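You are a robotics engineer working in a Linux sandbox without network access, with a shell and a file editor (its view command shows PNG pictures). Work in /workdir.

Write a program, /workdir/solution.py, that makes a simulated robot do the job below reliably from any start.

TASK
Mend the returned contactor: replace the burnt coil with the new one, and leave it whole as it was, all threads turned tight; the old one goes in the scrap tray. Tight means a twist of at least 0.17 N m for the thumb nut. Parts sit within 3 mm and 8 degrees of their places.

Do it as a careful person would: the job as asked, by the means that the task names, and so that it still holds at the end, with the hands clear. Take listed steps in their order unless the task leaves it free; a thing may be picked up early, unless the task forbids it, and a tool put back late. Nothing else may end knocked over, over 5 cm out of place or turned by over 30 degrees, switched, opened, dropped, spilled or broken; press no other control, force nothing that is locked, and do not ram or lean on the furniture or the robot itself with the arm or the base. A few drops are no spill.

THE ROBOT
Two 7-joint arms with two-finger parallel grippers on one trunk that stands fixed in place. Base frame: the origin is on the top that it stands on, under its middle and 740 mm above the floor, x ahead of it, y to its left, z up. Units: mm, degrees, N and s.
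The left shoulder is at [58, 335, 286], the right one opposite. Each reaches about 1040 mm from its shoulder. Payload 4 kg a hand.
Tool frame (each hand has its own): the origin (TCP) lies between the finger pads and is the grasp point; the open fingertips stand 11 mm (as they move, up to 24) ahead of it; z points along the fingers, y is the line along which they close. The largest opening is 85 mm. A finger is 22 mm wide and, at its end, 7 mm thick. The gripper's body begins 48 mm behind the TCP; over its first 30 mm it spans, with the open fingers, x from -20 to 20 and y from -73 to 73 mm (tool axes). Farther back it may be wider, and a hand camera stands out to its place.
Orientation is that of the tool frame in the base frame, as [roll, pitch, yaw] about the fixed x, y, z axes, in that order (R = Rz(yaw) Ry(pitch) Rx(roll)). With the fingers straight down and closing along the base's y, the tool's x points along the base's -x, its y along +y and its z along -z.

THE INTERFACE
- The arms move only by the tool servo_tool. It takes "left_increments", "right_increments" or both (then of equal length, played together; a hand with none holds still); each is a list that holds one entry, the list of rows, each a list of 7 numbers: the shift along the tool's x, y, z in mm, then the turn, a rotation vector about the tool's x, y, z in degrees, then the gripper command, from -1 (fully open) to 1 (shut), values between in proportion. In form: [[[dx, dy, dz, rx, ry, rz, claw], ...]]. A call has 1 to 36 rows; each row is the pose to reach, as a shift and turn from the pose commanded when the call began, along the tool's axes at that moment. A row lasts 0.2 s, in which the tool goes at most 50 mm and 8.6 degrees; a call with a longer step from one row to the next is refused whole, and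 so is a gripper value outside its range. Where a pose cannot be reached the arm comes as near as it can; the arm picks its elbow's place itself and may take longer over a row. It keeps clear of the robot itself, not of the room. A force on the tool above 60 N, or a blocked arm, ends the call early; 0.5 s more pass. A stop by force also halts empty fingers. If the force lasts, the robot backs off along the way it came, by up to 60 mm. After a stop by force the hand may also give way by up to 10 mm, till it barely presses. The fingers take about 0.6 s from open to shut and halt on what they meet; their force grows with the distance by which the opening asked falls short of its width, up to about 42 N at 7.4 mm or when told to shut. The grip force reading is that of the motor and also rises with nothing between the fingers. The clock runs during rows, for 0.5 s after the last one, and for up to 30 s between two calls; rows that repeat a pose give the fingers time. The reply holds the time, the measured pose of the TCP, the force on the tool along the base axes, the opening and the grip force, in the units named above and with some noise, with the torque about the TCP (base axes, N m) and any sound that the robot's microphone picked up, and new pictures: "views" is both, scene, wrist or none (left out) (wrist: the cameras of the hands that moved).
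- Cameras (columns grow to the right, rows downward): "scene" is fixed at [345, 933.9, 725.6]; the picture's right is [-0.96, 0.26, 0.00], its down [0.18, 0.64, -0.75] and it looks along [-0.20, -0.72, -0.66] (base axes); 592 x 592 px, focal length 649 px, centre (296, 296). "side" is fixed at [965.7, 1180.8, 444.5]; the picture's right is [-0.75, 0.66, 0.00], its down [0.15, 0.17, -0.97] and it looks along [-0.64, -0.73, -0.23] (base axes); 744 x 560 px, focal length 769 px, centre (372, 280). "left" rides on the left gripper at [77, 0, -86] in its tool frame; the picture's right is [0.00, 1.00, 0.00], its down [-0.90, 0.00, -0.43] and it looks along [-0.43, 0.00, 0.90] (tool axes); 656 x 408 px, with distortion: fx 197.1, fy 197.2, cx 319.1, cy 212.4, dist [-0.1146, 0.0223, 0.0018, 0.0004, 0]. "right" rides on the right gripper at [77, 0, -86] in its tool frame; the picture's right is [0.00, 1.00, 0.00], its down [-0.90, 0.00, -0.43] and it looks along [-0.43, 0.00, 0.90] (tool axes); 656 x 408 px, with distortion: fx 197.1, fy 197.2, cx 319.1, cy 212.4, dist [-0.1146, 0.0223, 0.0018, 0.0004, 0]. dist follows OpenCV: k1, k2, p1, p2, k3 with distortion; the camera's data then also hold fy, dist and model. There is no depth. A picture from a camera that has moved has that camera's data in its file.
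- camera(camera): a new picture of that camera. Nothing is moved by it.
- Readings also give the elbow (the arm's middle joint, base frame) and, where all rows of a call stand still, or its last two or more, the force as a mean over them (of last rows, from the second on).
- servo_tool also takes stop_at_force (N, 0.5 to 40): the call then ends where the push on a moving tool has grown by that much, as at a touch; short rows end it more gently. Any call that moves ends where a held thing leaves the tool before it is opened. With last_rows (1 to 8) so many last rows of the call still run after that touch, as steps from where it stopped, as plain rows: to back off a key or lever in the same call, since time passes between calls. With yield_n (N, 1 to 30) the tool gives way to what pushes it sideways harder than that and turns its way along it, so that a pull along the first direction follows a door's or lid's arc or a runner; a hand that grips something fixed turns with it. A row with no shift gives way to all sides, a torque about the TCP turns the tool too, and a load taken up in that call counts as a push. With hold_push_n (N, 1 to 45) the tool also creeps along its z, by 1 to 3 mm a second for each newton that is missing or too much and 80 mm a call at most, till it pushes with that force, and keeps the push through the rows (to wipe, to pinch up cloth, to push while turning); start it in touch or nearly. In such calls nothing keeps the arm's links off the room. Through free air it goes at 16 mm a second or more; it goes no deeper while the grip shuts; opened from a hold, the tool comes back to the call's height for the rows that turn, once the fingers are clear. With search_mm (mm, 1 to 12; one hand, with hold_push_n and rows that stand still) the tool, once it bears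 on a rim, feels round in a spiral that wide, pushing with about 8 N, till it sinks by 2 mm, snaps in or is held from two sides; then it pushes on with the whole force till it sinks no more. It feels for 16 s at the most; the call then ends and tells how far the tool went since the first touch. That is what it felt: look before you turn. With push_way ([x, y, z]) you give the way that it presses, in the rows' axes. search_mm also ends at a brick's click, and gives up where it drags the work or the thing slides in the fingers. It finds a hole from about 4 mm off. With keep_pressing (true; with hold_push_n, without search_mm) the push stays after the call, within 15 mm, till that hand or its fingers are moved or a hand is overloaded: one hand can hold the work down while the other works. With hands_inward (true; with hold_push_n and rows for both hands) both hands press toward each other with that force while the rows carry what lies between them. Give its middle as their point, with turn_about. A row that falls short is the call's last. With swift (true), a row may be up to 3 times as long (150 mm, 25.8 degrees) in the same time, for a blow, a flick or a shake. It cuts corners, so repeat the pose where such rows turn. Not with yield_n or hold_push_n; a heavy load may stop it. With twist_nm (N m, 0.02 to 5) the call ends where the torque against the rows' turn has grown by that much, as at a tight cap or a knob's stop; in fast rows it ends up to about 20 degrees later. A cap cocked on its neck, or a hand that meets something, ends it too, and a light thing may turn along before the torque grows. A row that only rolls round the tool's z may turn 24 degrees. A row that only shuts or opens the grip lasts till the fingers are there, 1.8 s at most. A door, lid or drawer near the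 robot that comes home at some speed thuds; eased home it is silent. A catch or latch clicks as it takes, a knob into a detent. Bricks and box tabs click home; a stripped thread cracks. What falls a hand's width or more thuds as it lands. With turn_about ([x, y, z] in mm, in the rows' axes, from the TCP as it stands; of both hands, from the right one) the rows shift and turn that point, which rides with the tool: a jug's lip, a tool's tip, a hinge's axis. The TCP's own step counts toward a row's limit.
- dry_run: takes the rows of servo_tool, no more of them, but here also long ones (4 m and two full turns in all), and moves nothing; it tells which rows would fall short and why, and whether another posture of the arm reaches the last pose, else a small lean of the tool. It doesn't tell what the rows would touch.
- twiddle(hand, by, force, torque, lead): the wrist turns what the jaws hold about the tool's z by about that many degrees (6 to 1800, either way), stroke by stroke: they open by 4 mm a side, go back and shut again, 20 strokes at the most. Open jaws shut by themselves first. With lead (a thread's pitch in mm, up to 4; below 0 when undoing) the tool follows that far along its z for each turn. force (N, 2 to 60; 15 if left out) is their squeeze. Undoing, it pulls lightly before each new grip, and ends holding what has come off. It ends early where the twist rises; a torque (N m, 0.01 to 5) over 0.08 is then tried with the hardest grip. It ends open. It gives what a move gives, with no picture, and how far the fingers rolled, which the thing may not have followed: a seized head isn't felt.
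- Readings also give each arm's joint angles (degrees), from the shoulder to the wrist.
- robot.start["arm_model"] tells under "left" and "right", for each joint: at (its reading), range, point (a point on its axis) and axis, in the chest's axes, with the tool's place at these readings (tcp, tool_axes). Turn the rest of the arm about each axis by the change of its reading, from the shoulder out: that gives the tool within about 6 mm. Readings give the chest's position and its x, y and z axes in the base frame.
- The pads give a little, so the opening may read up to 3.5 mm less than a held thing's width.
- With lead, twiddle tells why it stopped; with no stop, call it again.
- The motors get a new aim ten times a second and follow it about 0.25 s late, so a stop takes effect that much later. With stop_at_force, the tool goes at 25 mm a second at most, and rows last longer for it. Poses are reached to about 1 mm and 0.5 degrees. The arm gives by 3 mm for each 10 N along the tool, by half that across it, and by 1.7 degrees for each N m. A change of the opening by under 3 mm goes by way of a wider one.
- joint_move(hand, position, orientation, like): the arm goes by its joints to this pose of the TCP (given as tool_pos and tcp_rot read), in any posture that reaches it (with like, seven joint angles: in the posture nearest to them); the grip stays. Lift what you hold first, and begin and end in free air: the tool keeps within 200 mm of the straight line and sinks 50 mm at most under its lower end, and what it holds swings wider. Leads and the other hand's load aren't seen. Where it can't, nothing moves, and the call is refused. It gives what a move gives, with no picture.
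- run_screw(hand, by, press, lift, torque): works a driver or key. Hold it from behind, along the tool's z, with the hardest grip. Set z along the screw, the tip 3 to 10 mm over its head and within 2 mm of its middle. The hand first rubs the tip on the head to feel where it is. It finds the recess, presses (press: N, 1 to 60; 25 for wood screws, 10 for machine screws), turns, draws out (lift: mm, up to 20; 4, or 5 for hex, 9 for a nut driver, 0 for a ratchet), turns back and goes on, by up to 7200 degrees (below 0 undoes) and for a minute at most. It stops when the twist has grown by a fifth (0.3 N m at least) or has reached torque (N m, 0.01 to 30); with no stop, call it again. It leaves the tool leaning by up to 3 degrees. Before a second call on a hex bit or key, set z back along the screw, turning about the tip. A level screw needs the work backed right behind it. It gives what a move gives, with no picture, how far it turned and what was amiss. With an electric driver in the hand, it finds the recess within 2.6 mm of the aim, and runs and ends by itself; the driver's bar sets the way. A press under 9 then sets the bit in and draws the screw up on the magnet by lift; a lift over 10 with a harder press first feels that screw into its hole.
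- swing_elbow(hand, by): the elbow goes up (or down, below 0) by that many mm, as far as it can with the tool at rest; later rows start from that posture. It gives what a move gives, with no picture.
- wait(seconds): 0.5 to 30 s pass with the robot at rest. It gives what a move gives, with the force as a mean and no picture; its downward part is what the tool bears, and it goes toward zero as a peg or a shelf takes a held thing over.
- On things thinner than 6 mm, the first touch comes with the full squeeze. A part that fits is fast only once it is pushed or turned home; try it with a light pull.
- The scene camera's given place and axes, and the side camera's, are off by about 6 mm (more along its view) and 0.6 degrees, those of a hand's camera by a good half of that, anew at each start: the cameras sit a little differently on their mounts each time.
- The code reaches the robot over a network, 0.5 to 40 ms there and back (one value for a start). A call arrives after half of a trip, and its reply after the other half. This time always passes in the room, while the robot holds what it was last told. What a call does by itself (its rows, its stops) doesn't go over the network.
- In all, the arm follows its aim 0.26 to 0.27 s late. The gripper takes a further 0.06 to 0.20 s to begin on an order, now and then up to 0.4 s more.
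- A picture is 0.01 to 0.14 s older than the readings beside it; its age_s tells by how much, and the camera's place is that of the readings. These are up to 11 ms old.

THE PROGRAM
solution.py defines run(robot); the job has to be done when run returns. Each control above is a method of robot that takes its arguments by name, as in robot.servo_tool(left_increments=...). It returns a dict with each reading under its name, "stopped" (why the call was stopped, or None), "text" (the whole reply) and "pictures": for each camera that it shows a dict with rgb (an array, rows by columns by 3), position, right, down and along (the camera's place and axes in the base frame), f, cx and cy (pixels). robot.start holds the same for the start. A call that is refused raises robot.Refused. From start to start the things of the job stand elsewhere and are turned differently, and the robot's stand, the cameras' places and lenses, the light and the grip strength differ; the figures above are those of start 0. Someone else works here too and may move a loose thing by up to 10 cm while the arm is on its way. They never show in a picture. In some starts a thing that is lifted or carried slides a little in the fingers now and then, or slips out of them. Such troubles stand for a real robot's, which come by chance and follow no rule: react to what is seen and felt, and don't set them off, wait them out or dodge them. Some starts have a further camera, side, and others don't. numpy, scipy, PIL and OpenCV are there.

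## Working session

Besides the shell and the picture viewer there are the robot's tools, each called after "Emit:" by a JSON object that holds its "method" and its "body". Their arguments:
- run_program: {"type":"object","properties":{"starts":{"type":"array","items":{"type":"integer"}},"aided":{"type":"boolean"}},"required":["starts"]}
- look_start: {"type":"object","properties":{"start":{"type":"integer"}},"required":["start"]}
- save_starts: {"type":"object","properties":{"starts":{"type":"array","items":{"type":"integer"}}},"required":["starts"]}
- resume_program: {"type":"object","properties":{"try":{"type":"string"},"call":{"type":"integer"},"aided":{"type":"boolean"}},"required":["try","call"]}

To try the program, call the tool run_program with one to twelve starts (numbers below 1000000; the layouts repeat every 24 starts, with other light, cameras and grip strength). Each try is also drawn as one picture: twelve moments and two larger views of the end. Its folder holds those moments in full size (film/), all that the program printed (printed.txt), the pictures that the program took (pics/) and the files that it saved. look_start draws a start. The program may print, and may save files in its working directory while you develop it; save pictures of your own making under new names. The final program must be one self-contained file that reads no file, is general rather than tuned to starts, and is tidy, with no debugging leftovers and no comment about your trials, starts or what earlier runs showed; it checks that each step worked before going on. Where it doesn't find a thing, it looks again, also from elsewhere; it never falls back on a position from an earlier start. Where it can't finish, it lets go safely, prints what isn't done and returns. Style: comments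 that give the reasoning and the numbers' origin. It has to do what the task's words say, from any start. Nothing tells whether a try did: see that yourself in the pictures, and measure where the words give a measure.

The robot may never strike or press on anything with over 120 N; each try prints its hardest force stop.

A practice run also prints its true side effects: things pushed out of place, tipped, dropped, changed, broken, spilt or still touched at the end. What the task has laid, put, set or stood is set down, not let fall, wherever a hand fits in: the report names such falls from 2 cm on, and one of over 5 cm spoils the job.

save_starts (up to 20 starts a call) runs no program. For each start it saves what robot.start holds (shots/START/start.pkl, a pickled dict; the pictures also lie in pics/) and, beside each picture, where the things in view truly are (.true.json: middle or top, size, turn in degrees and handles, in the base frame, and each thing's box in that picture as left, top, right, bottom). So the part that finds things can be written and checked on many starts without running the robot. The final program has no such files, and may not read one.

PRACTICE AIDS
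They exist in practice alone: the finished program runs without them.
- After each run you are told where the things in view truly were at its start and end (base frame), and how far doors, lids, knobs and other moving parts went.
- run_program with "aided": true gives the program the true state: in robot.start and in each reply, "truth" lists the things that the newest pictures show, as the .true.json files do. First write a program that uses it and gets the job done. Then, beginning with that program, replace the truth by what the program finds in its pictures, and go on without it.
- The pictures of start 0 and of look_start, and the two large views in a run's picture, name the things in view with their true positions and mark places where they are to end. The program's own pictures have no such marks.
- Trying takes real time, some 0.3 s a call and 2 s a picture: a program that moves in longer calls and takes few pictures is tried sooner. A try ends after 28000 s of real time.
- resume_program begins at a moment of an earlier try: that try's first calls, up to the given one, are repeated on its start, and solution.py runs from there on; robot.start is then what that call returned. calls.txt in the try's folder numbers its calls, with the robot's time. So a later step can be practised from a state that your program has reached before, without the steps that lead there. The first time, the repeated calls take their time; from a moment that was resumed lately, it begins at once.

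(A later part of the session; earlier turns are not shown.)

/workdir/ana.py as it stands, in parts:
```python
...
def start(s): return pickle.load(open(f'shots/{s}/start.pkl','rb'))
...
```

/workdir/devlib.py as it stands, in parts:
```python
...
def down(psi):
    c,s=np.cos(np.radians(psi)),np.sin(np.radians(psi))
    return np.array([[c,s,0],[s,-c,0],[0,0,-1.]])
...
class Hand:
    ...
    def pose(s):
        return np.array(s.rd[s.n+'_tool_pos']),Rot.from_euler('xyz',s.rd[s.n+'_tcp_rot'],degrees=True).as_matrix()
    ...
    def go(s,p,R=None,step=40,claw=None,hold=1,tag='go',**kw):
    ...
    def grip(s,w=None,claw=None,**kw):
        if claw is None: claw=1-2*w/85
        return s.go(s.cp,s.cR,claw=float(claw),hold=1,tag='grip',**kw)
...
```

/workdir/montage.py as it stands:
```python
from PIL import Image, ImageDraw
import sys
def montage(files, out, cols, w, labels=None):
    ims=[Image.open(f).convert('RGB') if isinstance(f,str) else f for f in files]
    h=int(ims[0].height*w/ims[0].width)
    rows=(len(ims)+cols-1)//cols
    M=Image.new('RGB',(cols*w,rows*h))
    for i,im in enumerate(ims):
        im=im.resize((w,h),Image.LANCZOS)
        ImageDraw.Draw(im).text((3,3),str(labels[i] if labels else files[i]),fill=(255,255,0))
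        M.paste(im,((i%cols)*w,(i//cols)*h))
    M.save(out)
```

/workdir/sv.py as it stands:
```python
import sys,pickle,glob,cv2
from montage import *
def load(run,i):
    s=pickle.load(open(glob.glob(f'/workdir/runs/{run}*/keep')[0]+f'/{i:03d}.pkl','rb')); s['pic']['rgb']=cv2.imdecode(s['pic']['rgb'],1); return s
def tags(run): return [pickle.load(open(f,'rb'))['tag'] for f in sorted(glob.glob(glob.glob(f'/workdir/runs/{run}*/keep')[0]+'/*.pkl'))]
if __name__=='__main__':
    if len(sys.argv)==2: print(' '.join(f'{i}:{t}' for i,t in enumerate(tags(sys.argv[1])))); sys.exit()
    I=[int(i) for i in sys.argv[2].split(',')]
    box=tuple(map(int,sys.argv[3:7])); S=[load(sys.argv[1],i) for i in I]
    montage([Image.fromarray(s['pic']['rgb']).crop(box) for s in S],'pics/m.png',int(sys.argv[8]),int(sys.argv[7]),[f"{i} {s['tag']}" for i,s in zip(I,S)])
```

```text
truly, at the end (base frame, mm): new coil middle [525.0, 639.0, 25.0], turned 106.0 degrees; sprung armature middle [365.0, 378.0, 70.0], turned -135.0 degrees; contact head middle [506.0, 449.0, 23.0], turned -135.0 degrees; thumb nut middle [354.0, 544.0, 9.0], turned -16.0 degrees; thumb nut middle [312.0, 502.0, 9.0], turned -16.0 degrees; burnt coil middle [364.0, 379.0, 42.0], turned -135.0 degrees; scrap tray top [104.0, 146.0, 4.0], turned -148.0 degrees; magnet housing middle [364.0, 378.0, 62.0], turned -135.0 degrees; repair jig middle [364.0, 378.0, 9.0], turned -135.0 degrees; coil change leaflet middle [612.0, 288.0, 133.0], turned -136.0 degrees; spare coil kit board middle [549.0, 608.0, 4.0], turned -168.0 degrees; scrap tray middle [104.0, 146.0, 15.0], turned -148.0 degrees; yellow box middle [138.0, -74.0, 8.0], turned -134.0 degrees
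02, 0.0] w 85.0 0.2 q [-25  23 -20 129  16  30 -52]  
grip t 191.7 p [363.8, 378.1, 91.6] [180.0, -0.1, 44.9] F [0.2, 0.4, 0.0] T [0.0, 0.02, -0.02] w 55.9 20.0 q [-25  23 -20 129  16  30 -52]  
go t 195.1 p [364.5, 378.9, 165.1] [179.9, -0.1, 44.9] F [0.1, 0.1, -1.4] T [-0.02, -0.03, 0.0] w 55.9 20.5 q [-29  13 -24 123   8  45 -44]  
go t 196.6 p [505.2, 447.3, 163.5] [179.9, -0.1, 44.8] F [-0.8, -0.6, -2.2] T [0.01, 0.03, -0.01] w 55.9 19.9 q [-29  31 -21  96  13  56 -41]  
go t 198.2 p [505.8, 449.7, 44.1] [179.9, -0.1, 44.9] F [-0.8, 0.3, -1.3] T [-0.01, 0.02, -0.03] w 55.9 20.4 q [-26  42 -16 102  18  38 -46]  
touch t 201.0 p [506.0, 448.6, 35.5] [180.0, 0.0, 44.9] F [-0.1, -0.4, 1.0] T [-0.09, -0.04, 0.03] w 55.9 20.6 q [-26  43 -16 102  18  37 -46] stopped in row 11 (left hand): the force on the tool changed by as muc 
grip t 202.3 p [506.0, 448.6, 35.5] [180.0, 0.0, 44.9] F [-0.2, -0.6, -0.2] T [0.01, 0.0, -0.04] w 85.3 0.1 q [-26  43 -16 102  18  37 -46]  
go t 203.9 p [505.5, 447.7, 166.5] [179.9, -0.1, 44.9] F [0.5, 0.3, -0.3] T [-0.01, -0.03, -0.04] w 85.3 0.0 q [-28  30 -20  96  12  56 -41]  
go t 205.4 p [364.3, 378.1, 151.6] [179.9, -0.2, 44.9] F [-0.7, 0.3, -0.2] T [0.03, 0.02, 0.0] w 65.2 0.1 q [-29  15 -24 124   9  42 -46]  
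go t 207.2 p [365.0, 377.8, 88.8] [180.0, 0.0, 44.8] F [-0.2, 0.3, -1.2] T [0.0, 0.0, -0.02] w 65.2 0.0 q [-24  24 -18 129  15  29 -52]  
grip t 208.9 p [365.1, 377.8, 88.9] [180.0, -0.1, 44.8] F [-0.3, 0.0, 0.1] T [-0.05, -0.02, -0.01] w 46.3 20.2 q [-24  24 -18 129  15  29 -52]  
      sprung armature [365.0, 378.0, 70.0] [52.0, 46.0, 42.0] -135.0 0 [49.0, 91.0]
go t 211.2 p [364.3, 377.5, 104.4] [179.9, -0.1, 44.8] F [0.5, -0.3, -0.3] T [0.0, -0.01, -0.03] w 41.9 0.1 q [-25  21 -20 128  14  32 -50] stopped in row 7 (left hand): the held thing left the tool; the comman 
DROP None
      new coil [525.0, 639.0, 25.0] [36.0, 45.0, 33.0] 106.0 0 [8.0, 41.0]
      sprung armature [365.0, 378.0, 70.0] [52.0, 46.0, 42.0] -135.0 0 [49.0, 91.0]
      contact head [506.0, 449.0, 23.0] [88.0, 56.0, 46.0] -135.0 0 [0.0, 46.0]
      thumb nut [354.0, 544.0, 9.0] [25.0, 25.0, 17.0] -16.0 0 [0.0, 17.0]
      thumb nut [312.0, 502.0, 9.0] [25.0, 25.0, 17.0] -16.0 0 [0.0, 17.0]
      burnt coil [364.0, 379.0, 42.0] [36.0, 45.0, 33.0] -135.0 0 [25.0, 58.0]
      coil change leaflet [612.0, 288.0, 133.0] [420.0, 193.0, 265.0] -136.0 0 [0.0, 265.0]
      spare coil kit board [549.0, 608.0, 4.0] [120.0, 130.0, 8.0] -168.0 0 [0.0, 8.0]

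start 342: the program ran to its end; ended at 246 s after 86 calls; force stops 0; side effects: rw lower is still touched; picture: runs/015_start342/film.png
truly, at the start (base frame, mm): new coil middle [525.0, 639.0, 25.0], turned 106.0 degrees; contact head middle [364.0, 378.0, 79.0], turned -135.0 degrees; thumb nut middle [388.0, 402.0, 110.0], turned -135.0 degrees; thumb nut middle [340.0, 354.0, 110.0], turned -135.0 degrees; burnt coil middle [363.0, 379.0, 42.0], turned -135.0 degrees; scrap tray top [104.0, 146.0, 4.0], turned -148.0 degrees; magnet housing middle [364.0, 378.0, 62.0], turned -135.0 degrees; yellow box middle [138.0, -74.0, 8.0], turned -134.0 degrees; spare coil kit board middle [549.0, 608.0, 4.0], turned -168.0 degrees; repair jig middle [364.0, 378.0, 9.0], turned -135.0 degrees; scrap tray middle [104.0, 146.0, 15.0], turned -148.0 degrees; coil change leaflet middle [612.0, 288.0, 133.0], turned -136.0 degrees
truly, at the end (base frame, mm): new coil middle [525.0, 639.0, 25.0], turned 106.0 degrees; sprung armature middle [433.0, 511.0, 21.0], turned -135.0 degrees; contact head middle [506.0, 449.0, 23.0], turned -135.0 degrees; thumb nut middle [354.0, 545.0, 9.0], turned 68.0 degrees; thumb nut middle [310.0, 501.0, 9.0], turned 69.0 degrees; burnt coil middle [309.0, 252.0, 17.0], turned -135.0 degrees; scrap tray top [104.0, 146.0, 4.0], turned -148.0 degrees; magnet housing middle [364.0, 378.0, 62.0], turned -134.0 degrees; repair jig middle [364.0, 378.0, 9.0], turned -135.0 degrees; coil change leaflet middle [612.0, 288.0, 133.0], turned -136.0 degrees; spare coil kit board middle [549.0, 608.0, 4.0], turned -168.0 degrees; scrap tray middle [104.0, 146.0, 15.0], turned -148.0 degrees; yellow box middle [138.0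, -74.0, 8.0], turned -134.0 degrees
): the force on the tool changed by as muc 
grip t 220.5 p [432.3, 508.3, 39.8] [180.0, 0.0, 45.0] F [-0.3, 0.2, -0.2] T [0.04, -0.03, -0.01] w 65.2 0.1 q [-42  40 -24 112  28  34 -45]  
go t 222.1 p [431.2, 508.9, 170.7] [179.9, -0.1, 45.0] F [-0.6, -0.9, -0.3] T [0.01, 0.02, 0.02] w 65.2 0.1 q [-49  27 -33 104  17  54 -36]  
go t 223.6 p [360.6, 378.0, 141.4] [180.0, -0.1, 44.9] F [0.0, -0.4, -0.2] T [0.01, -0.01, -0.02] w 65.2 0.0 q [-37  18 -34 125  15  41 -52]  
go t 225.6 p [362.3, 379.5, 58.4] [180.0, 0.0, 44.9] F [-0.2, -0.1, 0.1] T [-0.04, -0.01, 0.0] w 65.2 0.0 q [-27  30 -23 131  28  24 -64]  
grip t 227.5 p [362.3, 379.5, 58.6] [180.0, 0.0, 44.9] F [0.4, 0.0, -0.3] T [0.02, -0.04, -0.03] w 44.8 21.7 q [-27  30 -23 131  28  24 -64]  
      burnt coil [363.0, 381.0, 42.0] [36.0, 45.0, 33.0] -135.0 0 [25.0, 58.0]
go t 230.9 p [363.2, 379.7, 95.3] [180.0, 0.0, 44.9] F [1.5, -0.1, -0.7] T [0.02, -0.02, -0.03] w 44.8 22.3 q [-32  24 -29 128  22  32 -59]  
go t 233.1 p [365.0, 377.9, 160.3] [180.0, 0.0, 45.0] F [0.1, -0.7, -0.9] T [0.01, 0.01, 0.02] w 44.8 21.6 q [-39  16 -36 123  14  45 -51]  
go t 234.6 p [308.1, 251.3, 159.1] [180.0, 0.0, 44.9] F [0.1, 0.8, -0.9] T [0.01, -0.02, 0.01] w 44.8 21.6 q [-20  10 -42 130  10  42 -74]  
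go t 236.0 p [306.9, 253.2, 42.1] [180.0, 0.0, 44.9] F [0.2, -0.2, -1.0] T [0.0, -0.03, 0.02] w 44.8 21.6 q [   3   29  -19  140   37   15 -100]  
touch t 238.8 p [307.6, 250.9, 33.8] [180.0, 0.0, 44.9] F [-0.8, 0.3, 0.1] T [0.02, -0.01, 0.03] w 44.8 21.5 q [   6   31  -16  140   39   13 -102] stopped in row 11 (left hand): the force on the tool changed by as muc 
grip t 239.9 p [307.6, 250.9, 33.8] [180.0, 0.0, 44.9] F [-0.3, 0.5, -0.2] T [0.01, 0.0, 0.0] w 64.9 0.0 q [   6   31  -16  140   39   13 -102]  
go t 241.5 p [307.9, 250.7, 160.5] [180.0, -0.1, 44.9] F [0.0, 0.2, 0.3] T [0.01, 0.03, 0.03] w 64.9 0.1 q [-20  10 -42 130  10  43 -74]  
go t 243.1 p [363.5, 378.1, 157.8] [180.0, 0.0, 44.9] F [-0.2, 0.0, 0.3] T [0.0, 0.0, 0.01] w 64.9 0.1 q [-39  16 -36 123  14  44 -51]  
SHORT t 246.2 p [366.9, 378.8, 130.8] [179.8, 0.0, 134.8] F [0.5, 0.0, 14.9] T [0.01, -0.03, -0.16] w 66.7 4.9 q [ -19   17  -12  126    6   38 -132]  
5.0
right_grip_force: 0.1
right_joint angles: [46.1, 20.6, 0.0, 79.6, 0.0, 79.8, 133.8]
right_elbow: [166.5, -227.8, 680.0]
left joints allow a turn about the tool's z of: [360.0, -110.0]
chest position: [-0.1, 0.0, 285.6]
chest axes: [[1.0, 0.0, 0.0002], [0.0, 1.0, 0.0002], [-0.0002, -0.0002, 1.0]]

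start 366: the program ran to its end; ended at 246 s after 86 calls; force stops 0; side effects: rw lower is still touched; picture: runs/015_start366/film.png
truly, at the start (base frame, mm): new coil middle [525.0, 639.0, 25.0], turned 106.0 degrees; contact head middle [364.0, 378.0, 79.0], turned -135.0 degrees; thumb nut middle [388.0, 402.0, 110.0], turned -135.0 degrees; thumb nut middle [340.0, 354.0, 110.0], turned -135.0 degrees; burnt coil middle [363.0, 379.0, 42.0], turned -135.0 degrees; scrap tray top [104.0, 146.0, 4.0], turned -148.0 degrees; spare coil kit board middle [549.0, 608.0, 4.0], turned -168.0 degrees; magnet housing middle [364.0, 378.0, 62.0], turned -135.0 degrees; repair jig middle [364.0, 378.0, 9.0], turned -135.0 degrees; coil change leaflet middle [612.0, 288.0, 133.0], turned -136.0 degrees; yellow box middle [138.0, -74.0, 8.0], turned -134.0 degrees; scrap tray middle [104.0, 146.0, 15.0], turned -148.0 degrees
truly, at the end (base frame, mm): new coil middle [525.0, 639.0, 25.0], turned 106.0 degrees; sprung armature middle [431.0, 509.0, 21.0], turned -135.0 degrees; contact head middle [506.0, 449.0, 23.0], turned -135.0 degrees; thumb nut middle [353.0, 544.0, 9.0], turned 68.0 degrees; thumb nut middle [311.0, 502.0, 9.0], turned 57.0 degrees; burnt coil middle [307.0, 251.0, 17.0], turned -135.0 degrees; scrap tray top [104.0, 146.0, 4.0], turned -148.0 degrees; magnet housing middle [364.0, 378.0, 62.0], turned -134.0 degrees; repair jig middle [364.0, 378.0, 9.0], turned -135.0 degrees; coil change leaflet middle [612.0, 288.0, 133.0], turned -136.0 degrees; spare coil kit board middle [549.0, 608.0, 4.0], turned -168.0 degrees; scrap tray middle [104.0, 146.0, 15.0], turned -148.0 degrees; yellow box middle [138.0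, -74.0, 8.0], turned -134.0 degrees
hand): the force on the tool changed by as muc 
grip t 220.6 p [431.3, 509.4, 39.6] [179.9, 0.1, 44.8] F [-0.3, -0.6, 0.6] T [0.02, -0.02, 0.03] w 65.1 0.1 q [-44  41 -26 112  30  34 -47]  
go t 222.2 p [430.9, 509.4, 169.0] [179.9, 0.1, 44.8] F [0.7, 0.2, 0.2] T [0.02, 0.03, -0.02] w 65.1 0.0 q [-51  28 -35 104  19  54 -37]  
go t 223.7 p [363.1, 377.9, 141.1] [-179.9, -0.1, 45.0] F [0.6, 0.1, 0.2] T [0.0, 0.0, -0.03] w 65.1 0.1 q [-40  19 -38 125  18  41 -55]  
go t 225.7 p [362.7, 379.2, 59.1] [-179.9, 0.0, 44.9] F [-0.3, 0.0, -0.2] T [-0.03, -0.02, 0.0] w 65.1 0.1 q [-28  30 -25 131  30  25 -66]  
grip t 227.1 p [362.8, 379.2, 59.1] [180.0, 0.0, 44.9] F [0.8, -0.7, 0.4] T [0.02, -0.02, -0.01] w 45.2 20.9 q [-28  30 -25 131  30  25 -66]  
      burnt coil [363.0, 379.0, 42.0] [36.0, 45.0, 33.0] -135.0 0 [25.0, 58.0]
go t 230.5 p [362.5, 379.3, 95.2] [180.0, 0.0, 45.0] F [0.2, 0.0, -1.1] T [-0.01, -0.01, -0.01] w 45.2 21.1 q [-35  25 -32 128  25  32 -62]  
go t 232.6 p [363.2, 377.7, 160.6] [180.0, 0.0, 45.0] F [-0.5, -0.3, -1.0] T [0.0, 0.03, 0.0] w 45.2 21.4 q [-41  16 -39 123  15  45 -52]  
go t 234.2 p [307.0, 251.1, 160.9] [180.0, 0.0, 44.9] F [0.2, -0.4, -1.5] T [0.02, 0.0, -0.01] w 45.2 21.6 q [-24  11 -46 130  12  43 -76]  
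go t 235.5 p [307.4, 252.7, 42.8] [-179.9, 0.0, 44.9] F [-1.2, -0.4, -1.2] T [-0.04, 0.01, 0.01] w 45.2 21.5 q [   2   29  -20  140   39   16 -102]  
touch t 237.9 p [307.2, 250.8, 34.2] [-179.9, 0.0, 44.9] F [0.2, 1.0, 0.8] T [0.04, 0.02, -0.01] w 45.2 21.2 q [   5   31  -17  140   40   13 -104] stopped in row 9 (left hand): the force on the tool changed by as much 
grip t 239.3 p [307.2, 250.8, 34.1] [-179.9, 0.0, 44.9] F [0.3, -0.7, 0.2] T [-0.02, 0.05, 0.01] w 65.0 0.0 q [   5   31  -17  140   40   13 -104]  
go t 240.8 p [307.9, 251.3, 161.8] [180.0, -0.1, 44.9] F [0.5, 0.2, 0.0] T [0.0, 0.0, 0.01] w 65.0 0.0 q [-22  10 -44 130  11  43 -75]  
go t 242.4 p [363.6, 378.7, 161.0] [180.0, 0.1, 44.9] F [0.3, 0.4, -0.1] T [0.0, 0.03, 0.0] w 65.0 0.1 q [-41  16 -39 123  14  45 -51]  
SHORT t 246.1 p [366.1, 378.3, 131.0] [179.6, 0.1, 134.7] F [-1.3, 0.5, 15.7] T [0.01, 0.03, -0.26] w 66.3 4.9 q [ -20   17  -14  126    7   37 -133]  
5.2
right_grip_force: 0.0
right_joint angles: [50.9, 25.4, 0.2, 66.1, -0.1, 88.4, 129.3]
right_elbow: [177.6, -193.1, 665.6]
left joints allow a turn about the tool's z of: [360.0, -110.0]
chest position: [0.0, 0.1, 285.8]
chest axes: [[1.0, 0.0, 0.0002], [0.0, 1.0, 0.0002], [-0.0002, -0.0002, 1.0]]

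start 390: the program ran to its end; ended at 247 s after 86 calls; force stops 0; side effects: rw lower is still touched; picture: runs/015_start390/film.png
truly, at the start (base frame, mm): new coil middle [525.0, 639.0, 25.0], turned 106.0 degrees; contact head middle [364.0, 378.0, 79.0], turned -135.0 degrees; thumb nut middle [388.0, 402.0, 110.0], turned -135.0 degrees; thumb nut middle [340.0, 354.0, 110.0], turned -135.0 degrees; burnt coil middle [363.0, 379.0, 42.0], turned -135.0 degrees; scrap tray top [104.0, 146.0, 4.0], turned -148.0 degrees; magnet housing middle [364.0, 378.0, 62.0], turned -135.0 degrees; repair jig middle [364.0, 378.0, 9.0], turned -135.0 degrees; spare coil kit board middle [549.0, 608.0, 4.0], turned -168.0 degrees; yellow box middle [138.0, -74.0, 8.0], turned -134.0 degrees; coil change leaflet middle [612.0, 288.0, 133.0], turned -136.0 degrees; scrap tray middle [104.0, 146.0, 15.0], turned -148.0 degrees
truly, at the end (base frame, mm): new coil middle [525.0, 639.0, 25.0], turned 106.0 degrees; sprung armature middle [431.0, 509.0, 21.0], turned -135.0 degrees; contact head middle [505.0, 448.0, 23.0], turned -135.0 degrees; thumb nut middle [353.0, 544.0, 9.0], turned 0.0 degrees; thumb nut middle [311.0, 502.0, 9.0], turned -15.0 degrees; burnt coil middle [309.0, 251.0, 17.0], turned -135.0 degrees; scrap tray top [104.0, 146.0, 4.0], turned -148.0 degrees; magnet housing middle [364.0, 378.0, 62.0], turned -134.0 degrees; repair jig middle [364.0, 378.0, 9.0], turned -135.0 degrees; coil change leaflet middle [612.0, 288.0, 133.0], turned -136.0 degrees; spare coil kit board middle [549.0, 608.0, 4.0], turned -168.0 degrees; scrap tray middle [104.0, 146.0, 15.0], turned -148.0 degrees; yellow box middle [138.0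, -74.0, 8.0], turned -134.0 degrees
orce on the tool changed by as muc 
grip t 221.3 p [431.3, 508.8, 39.2] [180.0, 0.0, 45.0] F [-0.2, 0.3, -0.2] T [0.01, -0.02, 0.01] w 65.3 0.1 q [-43  40 -25 112  30  34 -47]  
go t 222.9 p [433.2, 508.1, 168.8] [180.0, 0.0, 45.0] F [-0.5, -0.4, -0.2] T [-0.01, -0.03, 0.0] w 65.3 0.0 q [-50  28 -35 104  19  54 -38]  
go t 224.4 p [365.3, 379.9, 137.2] [-179.9, -0.1, 45.0] F [0.0, 0.8, 0.3] T [0.0, 0.0, 0.0] w 65.3 0.1 q [-38  19 -35 125  17  41 -54]  
go t 226.4 p [363.5, 379.1, 55.7] [-179.9, 0.0, 45.0] F [-0.1, -0.1, 0.1] T [-0.01, -0.01, 0.04] w 65.3 0.1 q [-28  30 -24 131  30  24 -67]  
grip t 227.8 p [363.4, 379.0, 55.8] [180.0, 0.0, 45.0] F [-0.4, 0.3, -0.9] T [-0.04, -0.01, -0.03] w 44.5 13.1 q [-28  30 -24 131  30  24 -67]  
      burnt coil [364.0, 380.0, 42.0] [36.0, 45.0, 33.0] -135.0 1 [25.0, 58.0]
go t 231.2 p [362.6, 379.8, 94.9] [180.0, 0.0, 45.0] F [0.6, -0.3, -0.6] T [0.03, 0.01, -0.02] w 44.5 13.4 q [-33  25 -31 128  24  32 -60]  
go t 233.3 p [364.5, 378.4, 159.0] [180.0, 0.0, 45.0] F [-0.9, 0.9, -0.4] T [0.02, 0.02, -0.01] w 44.5 13.4 q [-41  17 -39 123  15  45 -52]  
go t 234.8 p [309.7, 251.2, 160.1] [180.0, 0.0, 45.0] F [-0.4, 0.0, -1.2] T [0.01, -0.01, -0.02] w 44.5 13.9 q [-21  11 -43 130  11  43 -75]  
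go t 236.2 p [307.7, 250.5, 43.3] [180.0, 0.0, 44.9] F [-0.3, -0.4, -0.8] T [-0.02, -0.01, 0.0] w 44.5 13.5 q [   2   29  -20  140   38   16 -102]  
touch t 239.2 p [308.0, 249.9, 31.1] [180.0, 0.0, 45.0] F [0.6, 0.6, 0.0] T [-0.05, -0.02, -0.03] w 44.5 14.0 q [   6   31  -16  140   41   12 -104] stopped in row 12 (left hand): the force on the tool changed by as muc 
grip t 240.3 p [308.0, 249.9, 31.1] [180.0, 0.0, 45.0] F [-0.6, 0.3, 0.6] T [0.0, -0.01, 0.03] w 65.2 0.0 q [   6   31  -16  140   41   12 -104]  
go t 241.9 p [308.5, 249.7, 161.6] [180.0, 0.0, 45.0] F [0.2, 0.1, -0.4] T [0.0, -0.02, 0.02] w 65.2 0.1 q [-22  11 -44 130  11  43 -75]  
go t 243.4 p [365.2, 377.4, 159.5] [-180.0, 0.1, 45.0] F [0.5, 0.3, -0.1] T [0.03, 0.02, -0.05] w 65.2 0.1 q [-41  17 -39 123  15  45 -52]  
SHORT t 246.6 p [365.5, 379.3, 130.9] [179.9, 0.2, 134.7] F [0.4, -0.4, 12.3] T [-0.03, 0.03, -0.18] w 66.1 4.4 q [ -21   17  -14  126    6   38 -132]  
2
right_grip_force: 0.0
right_joint angles: [49.1, 23.6, 0.4, 75.3, -0.2, 81.0, 131.3]
right_elbow: [173.6, -204.1, 669.2]
left joints allow a turn about the tool's z of: [360.0, -110.0]
chest position: [-0.1, -0.1, 285.8]
chest axes: [[1.0, 0.0, 0.0001], [0.0, 1.0, 0.0002], [-0.0001, -0.0002, 1.0]]
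```

```bash
cd /workdir; python3 sv.py 015_start54; python3 sv.py 015_start54 3,4,5,6,7,8,15,16,17,18,19,20,21,22 200 110 544 450 380 5
```

```text
0:whole 1:whole 2:nutheld 3:show nut 4:show nut 5:show nut 6:show nut 7:show nut 8:show nut 9:show nut 10:show nut 11:nutheld 12:nonuts 13:headheld 14:headheld 15:show head 16:show head 17:show head 18:show head 19:show head 20:show head 21:show head 22:show head
```

View /workdir/pics/m.png

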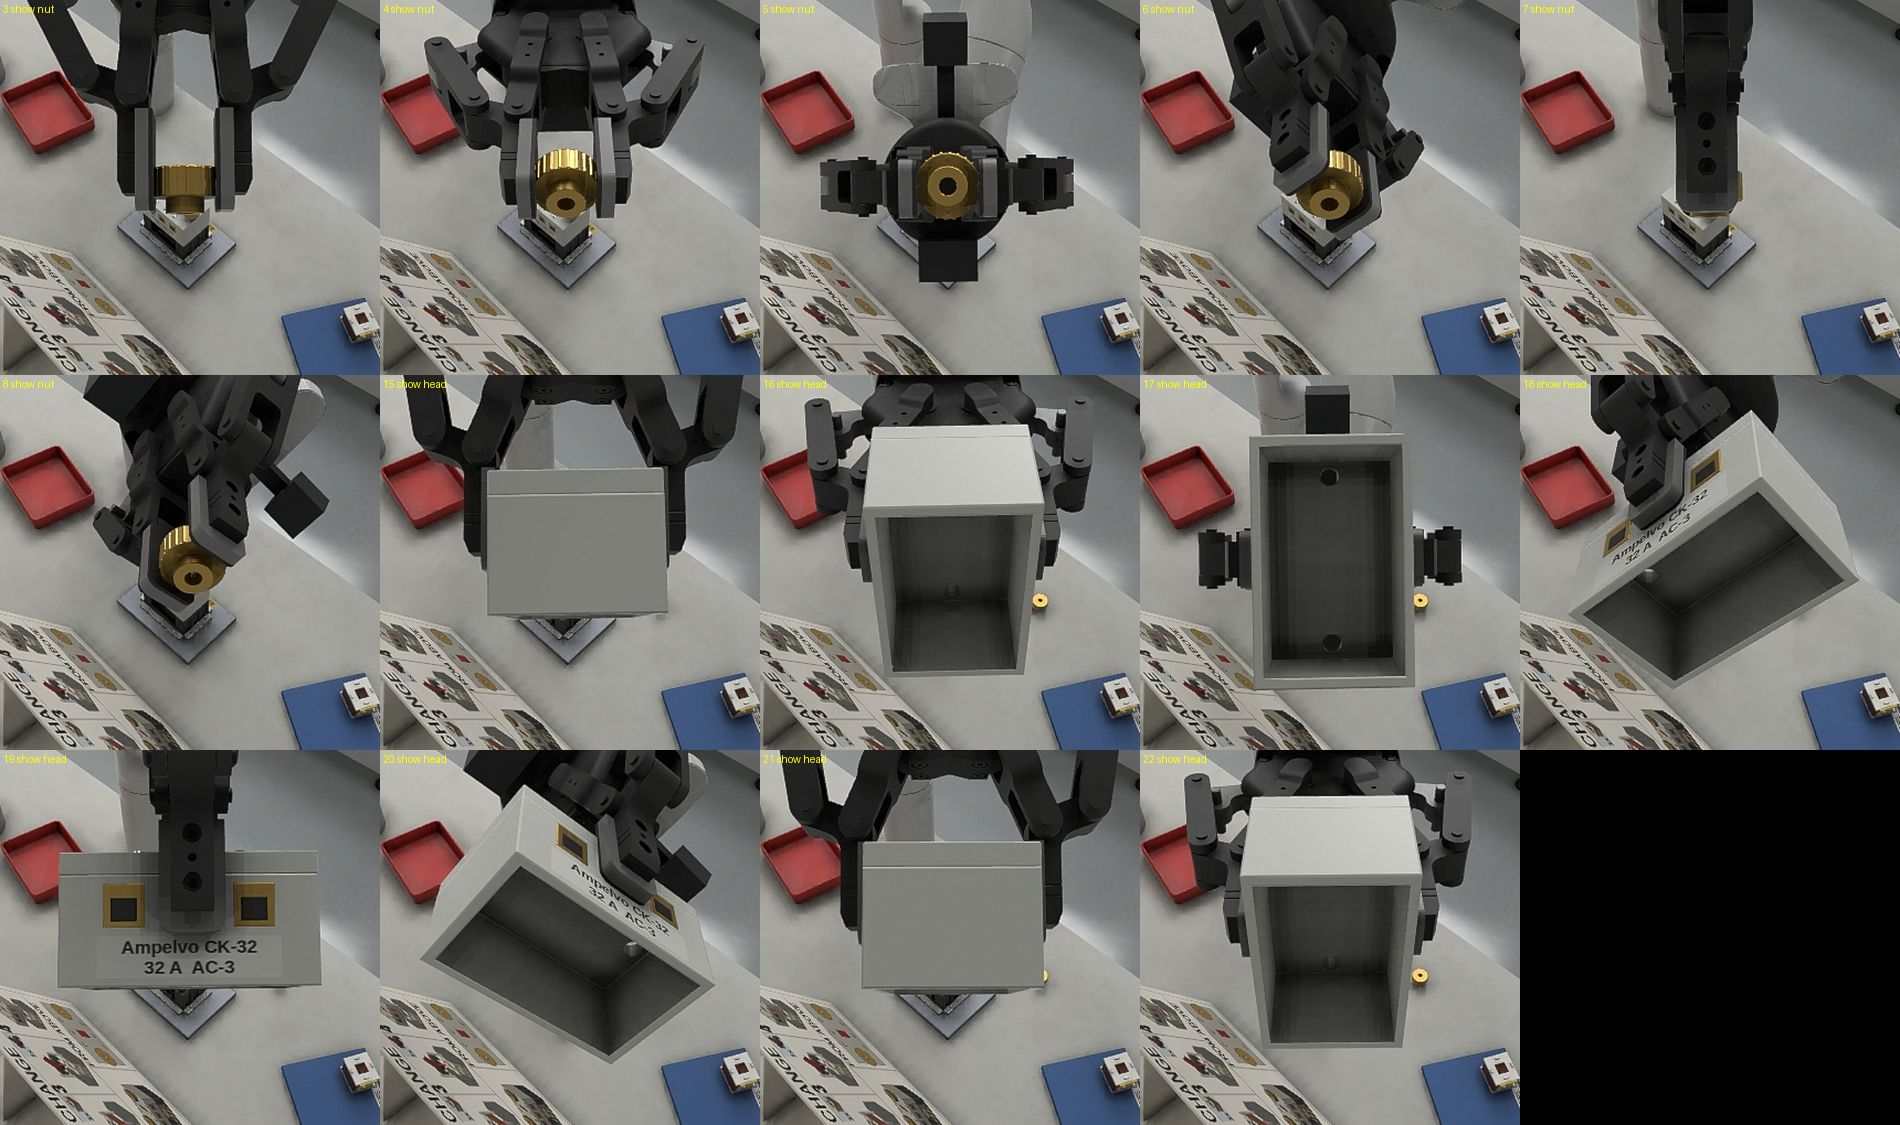

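```bash
cd /workdir; cp solution.py explore_full.py; cat > solution.py <<'E'
import sys,time; sys.path.insert(0,'/workdir')
from devlib import *
import pickle,cv2
def run(robot):
    out=sys.stdout; sys.stdout=open('log.txt','w',buffering=1)
    L=Hand(robot,'left',robot.start)
    shots=[]
    def shot(tag,cam='left'):
        r=robot.camera(camera=cam); L.rd['truth']=r['truth']
        pic=dict(r['pictures'][cam]); pic['rgb']=cv2.imencode('.png',pic['rgb'])[1]; os.makedirs('keep',exist_ok=True)
        pickle.dump(dict(tag=tag,pic=pic,pose=L.pose(),w=L.rd['left_grip_width'],truth=r['truth']),open(f'keep/{len(shots):03d}.pkl','wb')); shots.append(tag)
    C=np.array([364.3,378.2,0]);a=np.radians(-135);RC=np.array([[np.cos(a),-np.sin(a),0],[np.sin(a),np.cos(a),0],[0,0,1]])
    W=lambda x,y,z:C+RC@[x,y,z]
    cl=lambda w:1-2*w/85
    def touch(z,step=1.0,f=3):
        p=L.cp.copy();p[2]=z;R=L.cR
        L.go(p,step=step,stop_at_force=f,tag='touch')
        m=L.pose()[0]; L.cp=np.array([p[0],p[1],m[2]]) if L.rd['stopped'] else p; L.cR=R
    def stroke(sign,w=18):
        g=cl(w);rs=[[0,0,0,0,0,0,g]]+[[0,0,sign*24*k/360,0,0,sign*24.*k,g] for k in range(1,10)]
        rs.append(rs[-1]);dz=sign*0.6
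        rs+=[[0,0,dz,0,0,sign*216.,cl(34)]]+[[0,0,dz,0,0,sign*24.*k,cl(34)] for k in range(8,-1,-1)]; L.claw=cl(34)
        L.rd=robot.servo_tool(left_increments=[rs]); L.cp=L.cp-[0,0,dz]
    side=robot.start['pictures']['side']; al=np.array(side['along']); SP=np.array(side['position'])+250*al
    def show(tag,off=15):
        p0,R0=L.cp.copy(),L.cR.copy()
        L.go([450,400,400],down(0)); seen=set()
        def ori(pitch,roll): return Rot.from_euler('y',-pitch,degrees=True).as_matrix()@down(0)@Rot.from_euler('z',roll,degrees=True).as_matrix()
        for pitch,roll in ((60,0),(60,-60),(60,-90),(60,-135),(60,-180),(60,-90),(60,0),(143,0),(143,-90),(143,0),(115,0),(143,0),(60,0)):
            R=ori(pitch,roll); L.go(SP-R[:,2]*off,R)
            if (pitch,roll) not in seen: shot('show '+tag,'side')
            seen.add((pitch,roll))
        L.go([450,400,400],down(0)); L.go(p0,R0)
    def unscrew(s,w):
        L.go(W(34*s,0,160),down(-75),claw=cl(40)); L.go(W(34*s,0,127),step=12)
        for k in range(10): stroke(-1)
        L.grip(w); L.go(L.cp+[0,0,.5],down(35)); L.go(L.cp+[0,0,6],step=.5,stop_at_force=3)
        L.go(W(34*s,0,150),down(45))
    L.go(W(0,0,200),down(135));shot('whole');L.go(W(0,0,160),down(45));shot('whole')
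    park={1:W(-50,-125,0),-1:W(-110,-125,0)}
    if os.getcwd().endswith('start54'):
        for s in (1,-1):
            unscrew(s,18); L.go(park[s]+[0,0,150]); L.go(park[s]+[0,0,35]); touch(15); L.grip(45); L.go(L.cp+[0,0,140])
        HP=W(-150,50,0);AP=W(-140,-45,0);BP=W(130,50,0)
        L.go(W(0,0,150),down(45),claw=-1);L.go(W(0,0,92),step=15);L.grip(claw=1)
        L.go(W(0,0,165),step=6);L.go(HP+[0,0,165]);L.go(HP+[0,0,44]);touch(25);L.grip(85);L.go(HP+[0,0,170])
        L.go(W(0,0,150),claw=cl(65));L.go(W(0,0,89),step=15);L.grip(claw=1)
        L.go(W(0,0,105),step=3);L.go(W(0,0,170),step=10);show('arm');L.go(AP+[0,0,170]);L.go(AP+[0,0,48]);touch(30);L.grip(65);L.go(AP+[0,0,170])
        L.go(W(0,0,150),down(45));L.go(W(0,-1.5,58),step=15);L.grip(claw=1)
        L.go(W(0,-1.5,95),step=3);L.go(W(0,0,160),step=10);show('burnt');L.go(BP+[0,0,160]);L.go(BP+[0,0,42]);touch(20);L.grip(65);L.go(BP+[0,0,160])
        L.go(W(0,0,160))
        for psi in (135,45,-45,45): L.go(W(0,0,145),down(psi));shot('empty')
        L.go(W(0,0,75),step=15);shot('empty');L.go(W(0,0,160))
        N=np.array([525,639,0.])
        L.go(N+[0,0,160],down(106));L.go(N+[0,0,70]);shot('new');L.go(N+[0,0,41],step=10);L.grip(claw=1);L.go(N+[0,0,160]);show('new')
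        L.go(N+[0,0,50]);touch(30);L.grip(65);L.go(N+[0,0,160])
        return
    unscrew(1,23)
    spots=[W(-150,30,0),W(130,30,0)]; n=0; name='thumb nut'; ask=23; zg=25; psi=45
    while n<24:
        n+=1; P=spots[n%2]; psi=(45,45,-45,-45)[n%4]; f=L.rd['left_grip_force']; lost=False
        for p,R in ((L.cp*[1,1,0]+[0,0,150],L.cR),(P+[0,0,150],down(psi)),(P+[0,0,zg+3],down(psi))):
            p0=L.pose()[0]; L.go(p,R,step=25)
            if L.rd['stopped']: lost=True; break
        if not lost: touch(zg-8); lost='held' in (L.rd['stopped'] or '')
        if lost:
            robot.wait(seconds=3); shot('drop','scene'); tr=L.rd['truth']; shot('drop','side'); tr=tr+L.rd['truth']; shot('drop'); tr=tr+L.rd['truth']
            c=[t for t in tr if t['name']==name and 'centre' in t and t['centre'][2]<100]
            print('DROP n',n,name,'F',f,'from',p0,'to',np.array(p),'at',L.pose()[0],'psi',L.rd['left_tcp_rot'][2],'->',[(t['centre'],t['tilt']) for t in c[:1]],file=out)
            L.go(L.cp*[1,1,0]+[0,0,170],down(45),claw=cl(65))
            if c and c[0]['centre'][2]>0:
                Q=np.array(c[0]['centre'],float)
                if 300<np.hypot(Q[0]-60,Q[1]-330)<650 and np.linalg.norm(Q[:2]-C[:2])>90:
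                    L.go(Q*[1,1,0]+[0,0,170]); L.go(Q+[0,0,70]); shot('tipped'); L.go(L.cp,down(-45)); shot('tipped'); L.go(L.cp*[1,1,0]+[0,0,170],down(45))
            if name=='new coil': return
            name='new coil'; ask=43.5; zg=33; spots=[W(-150,30,0),W(130,30,0)]
            N=np.array([525,639,0.]); L.go(N+[0,0,160],down(106));L.go(N+[0,0,41],step=20);L.grip(ask); continue
        L.grip(ask+15); L.grip(ask)
E
python3 -m py_compile solution.py
```

```text
(no output)
```

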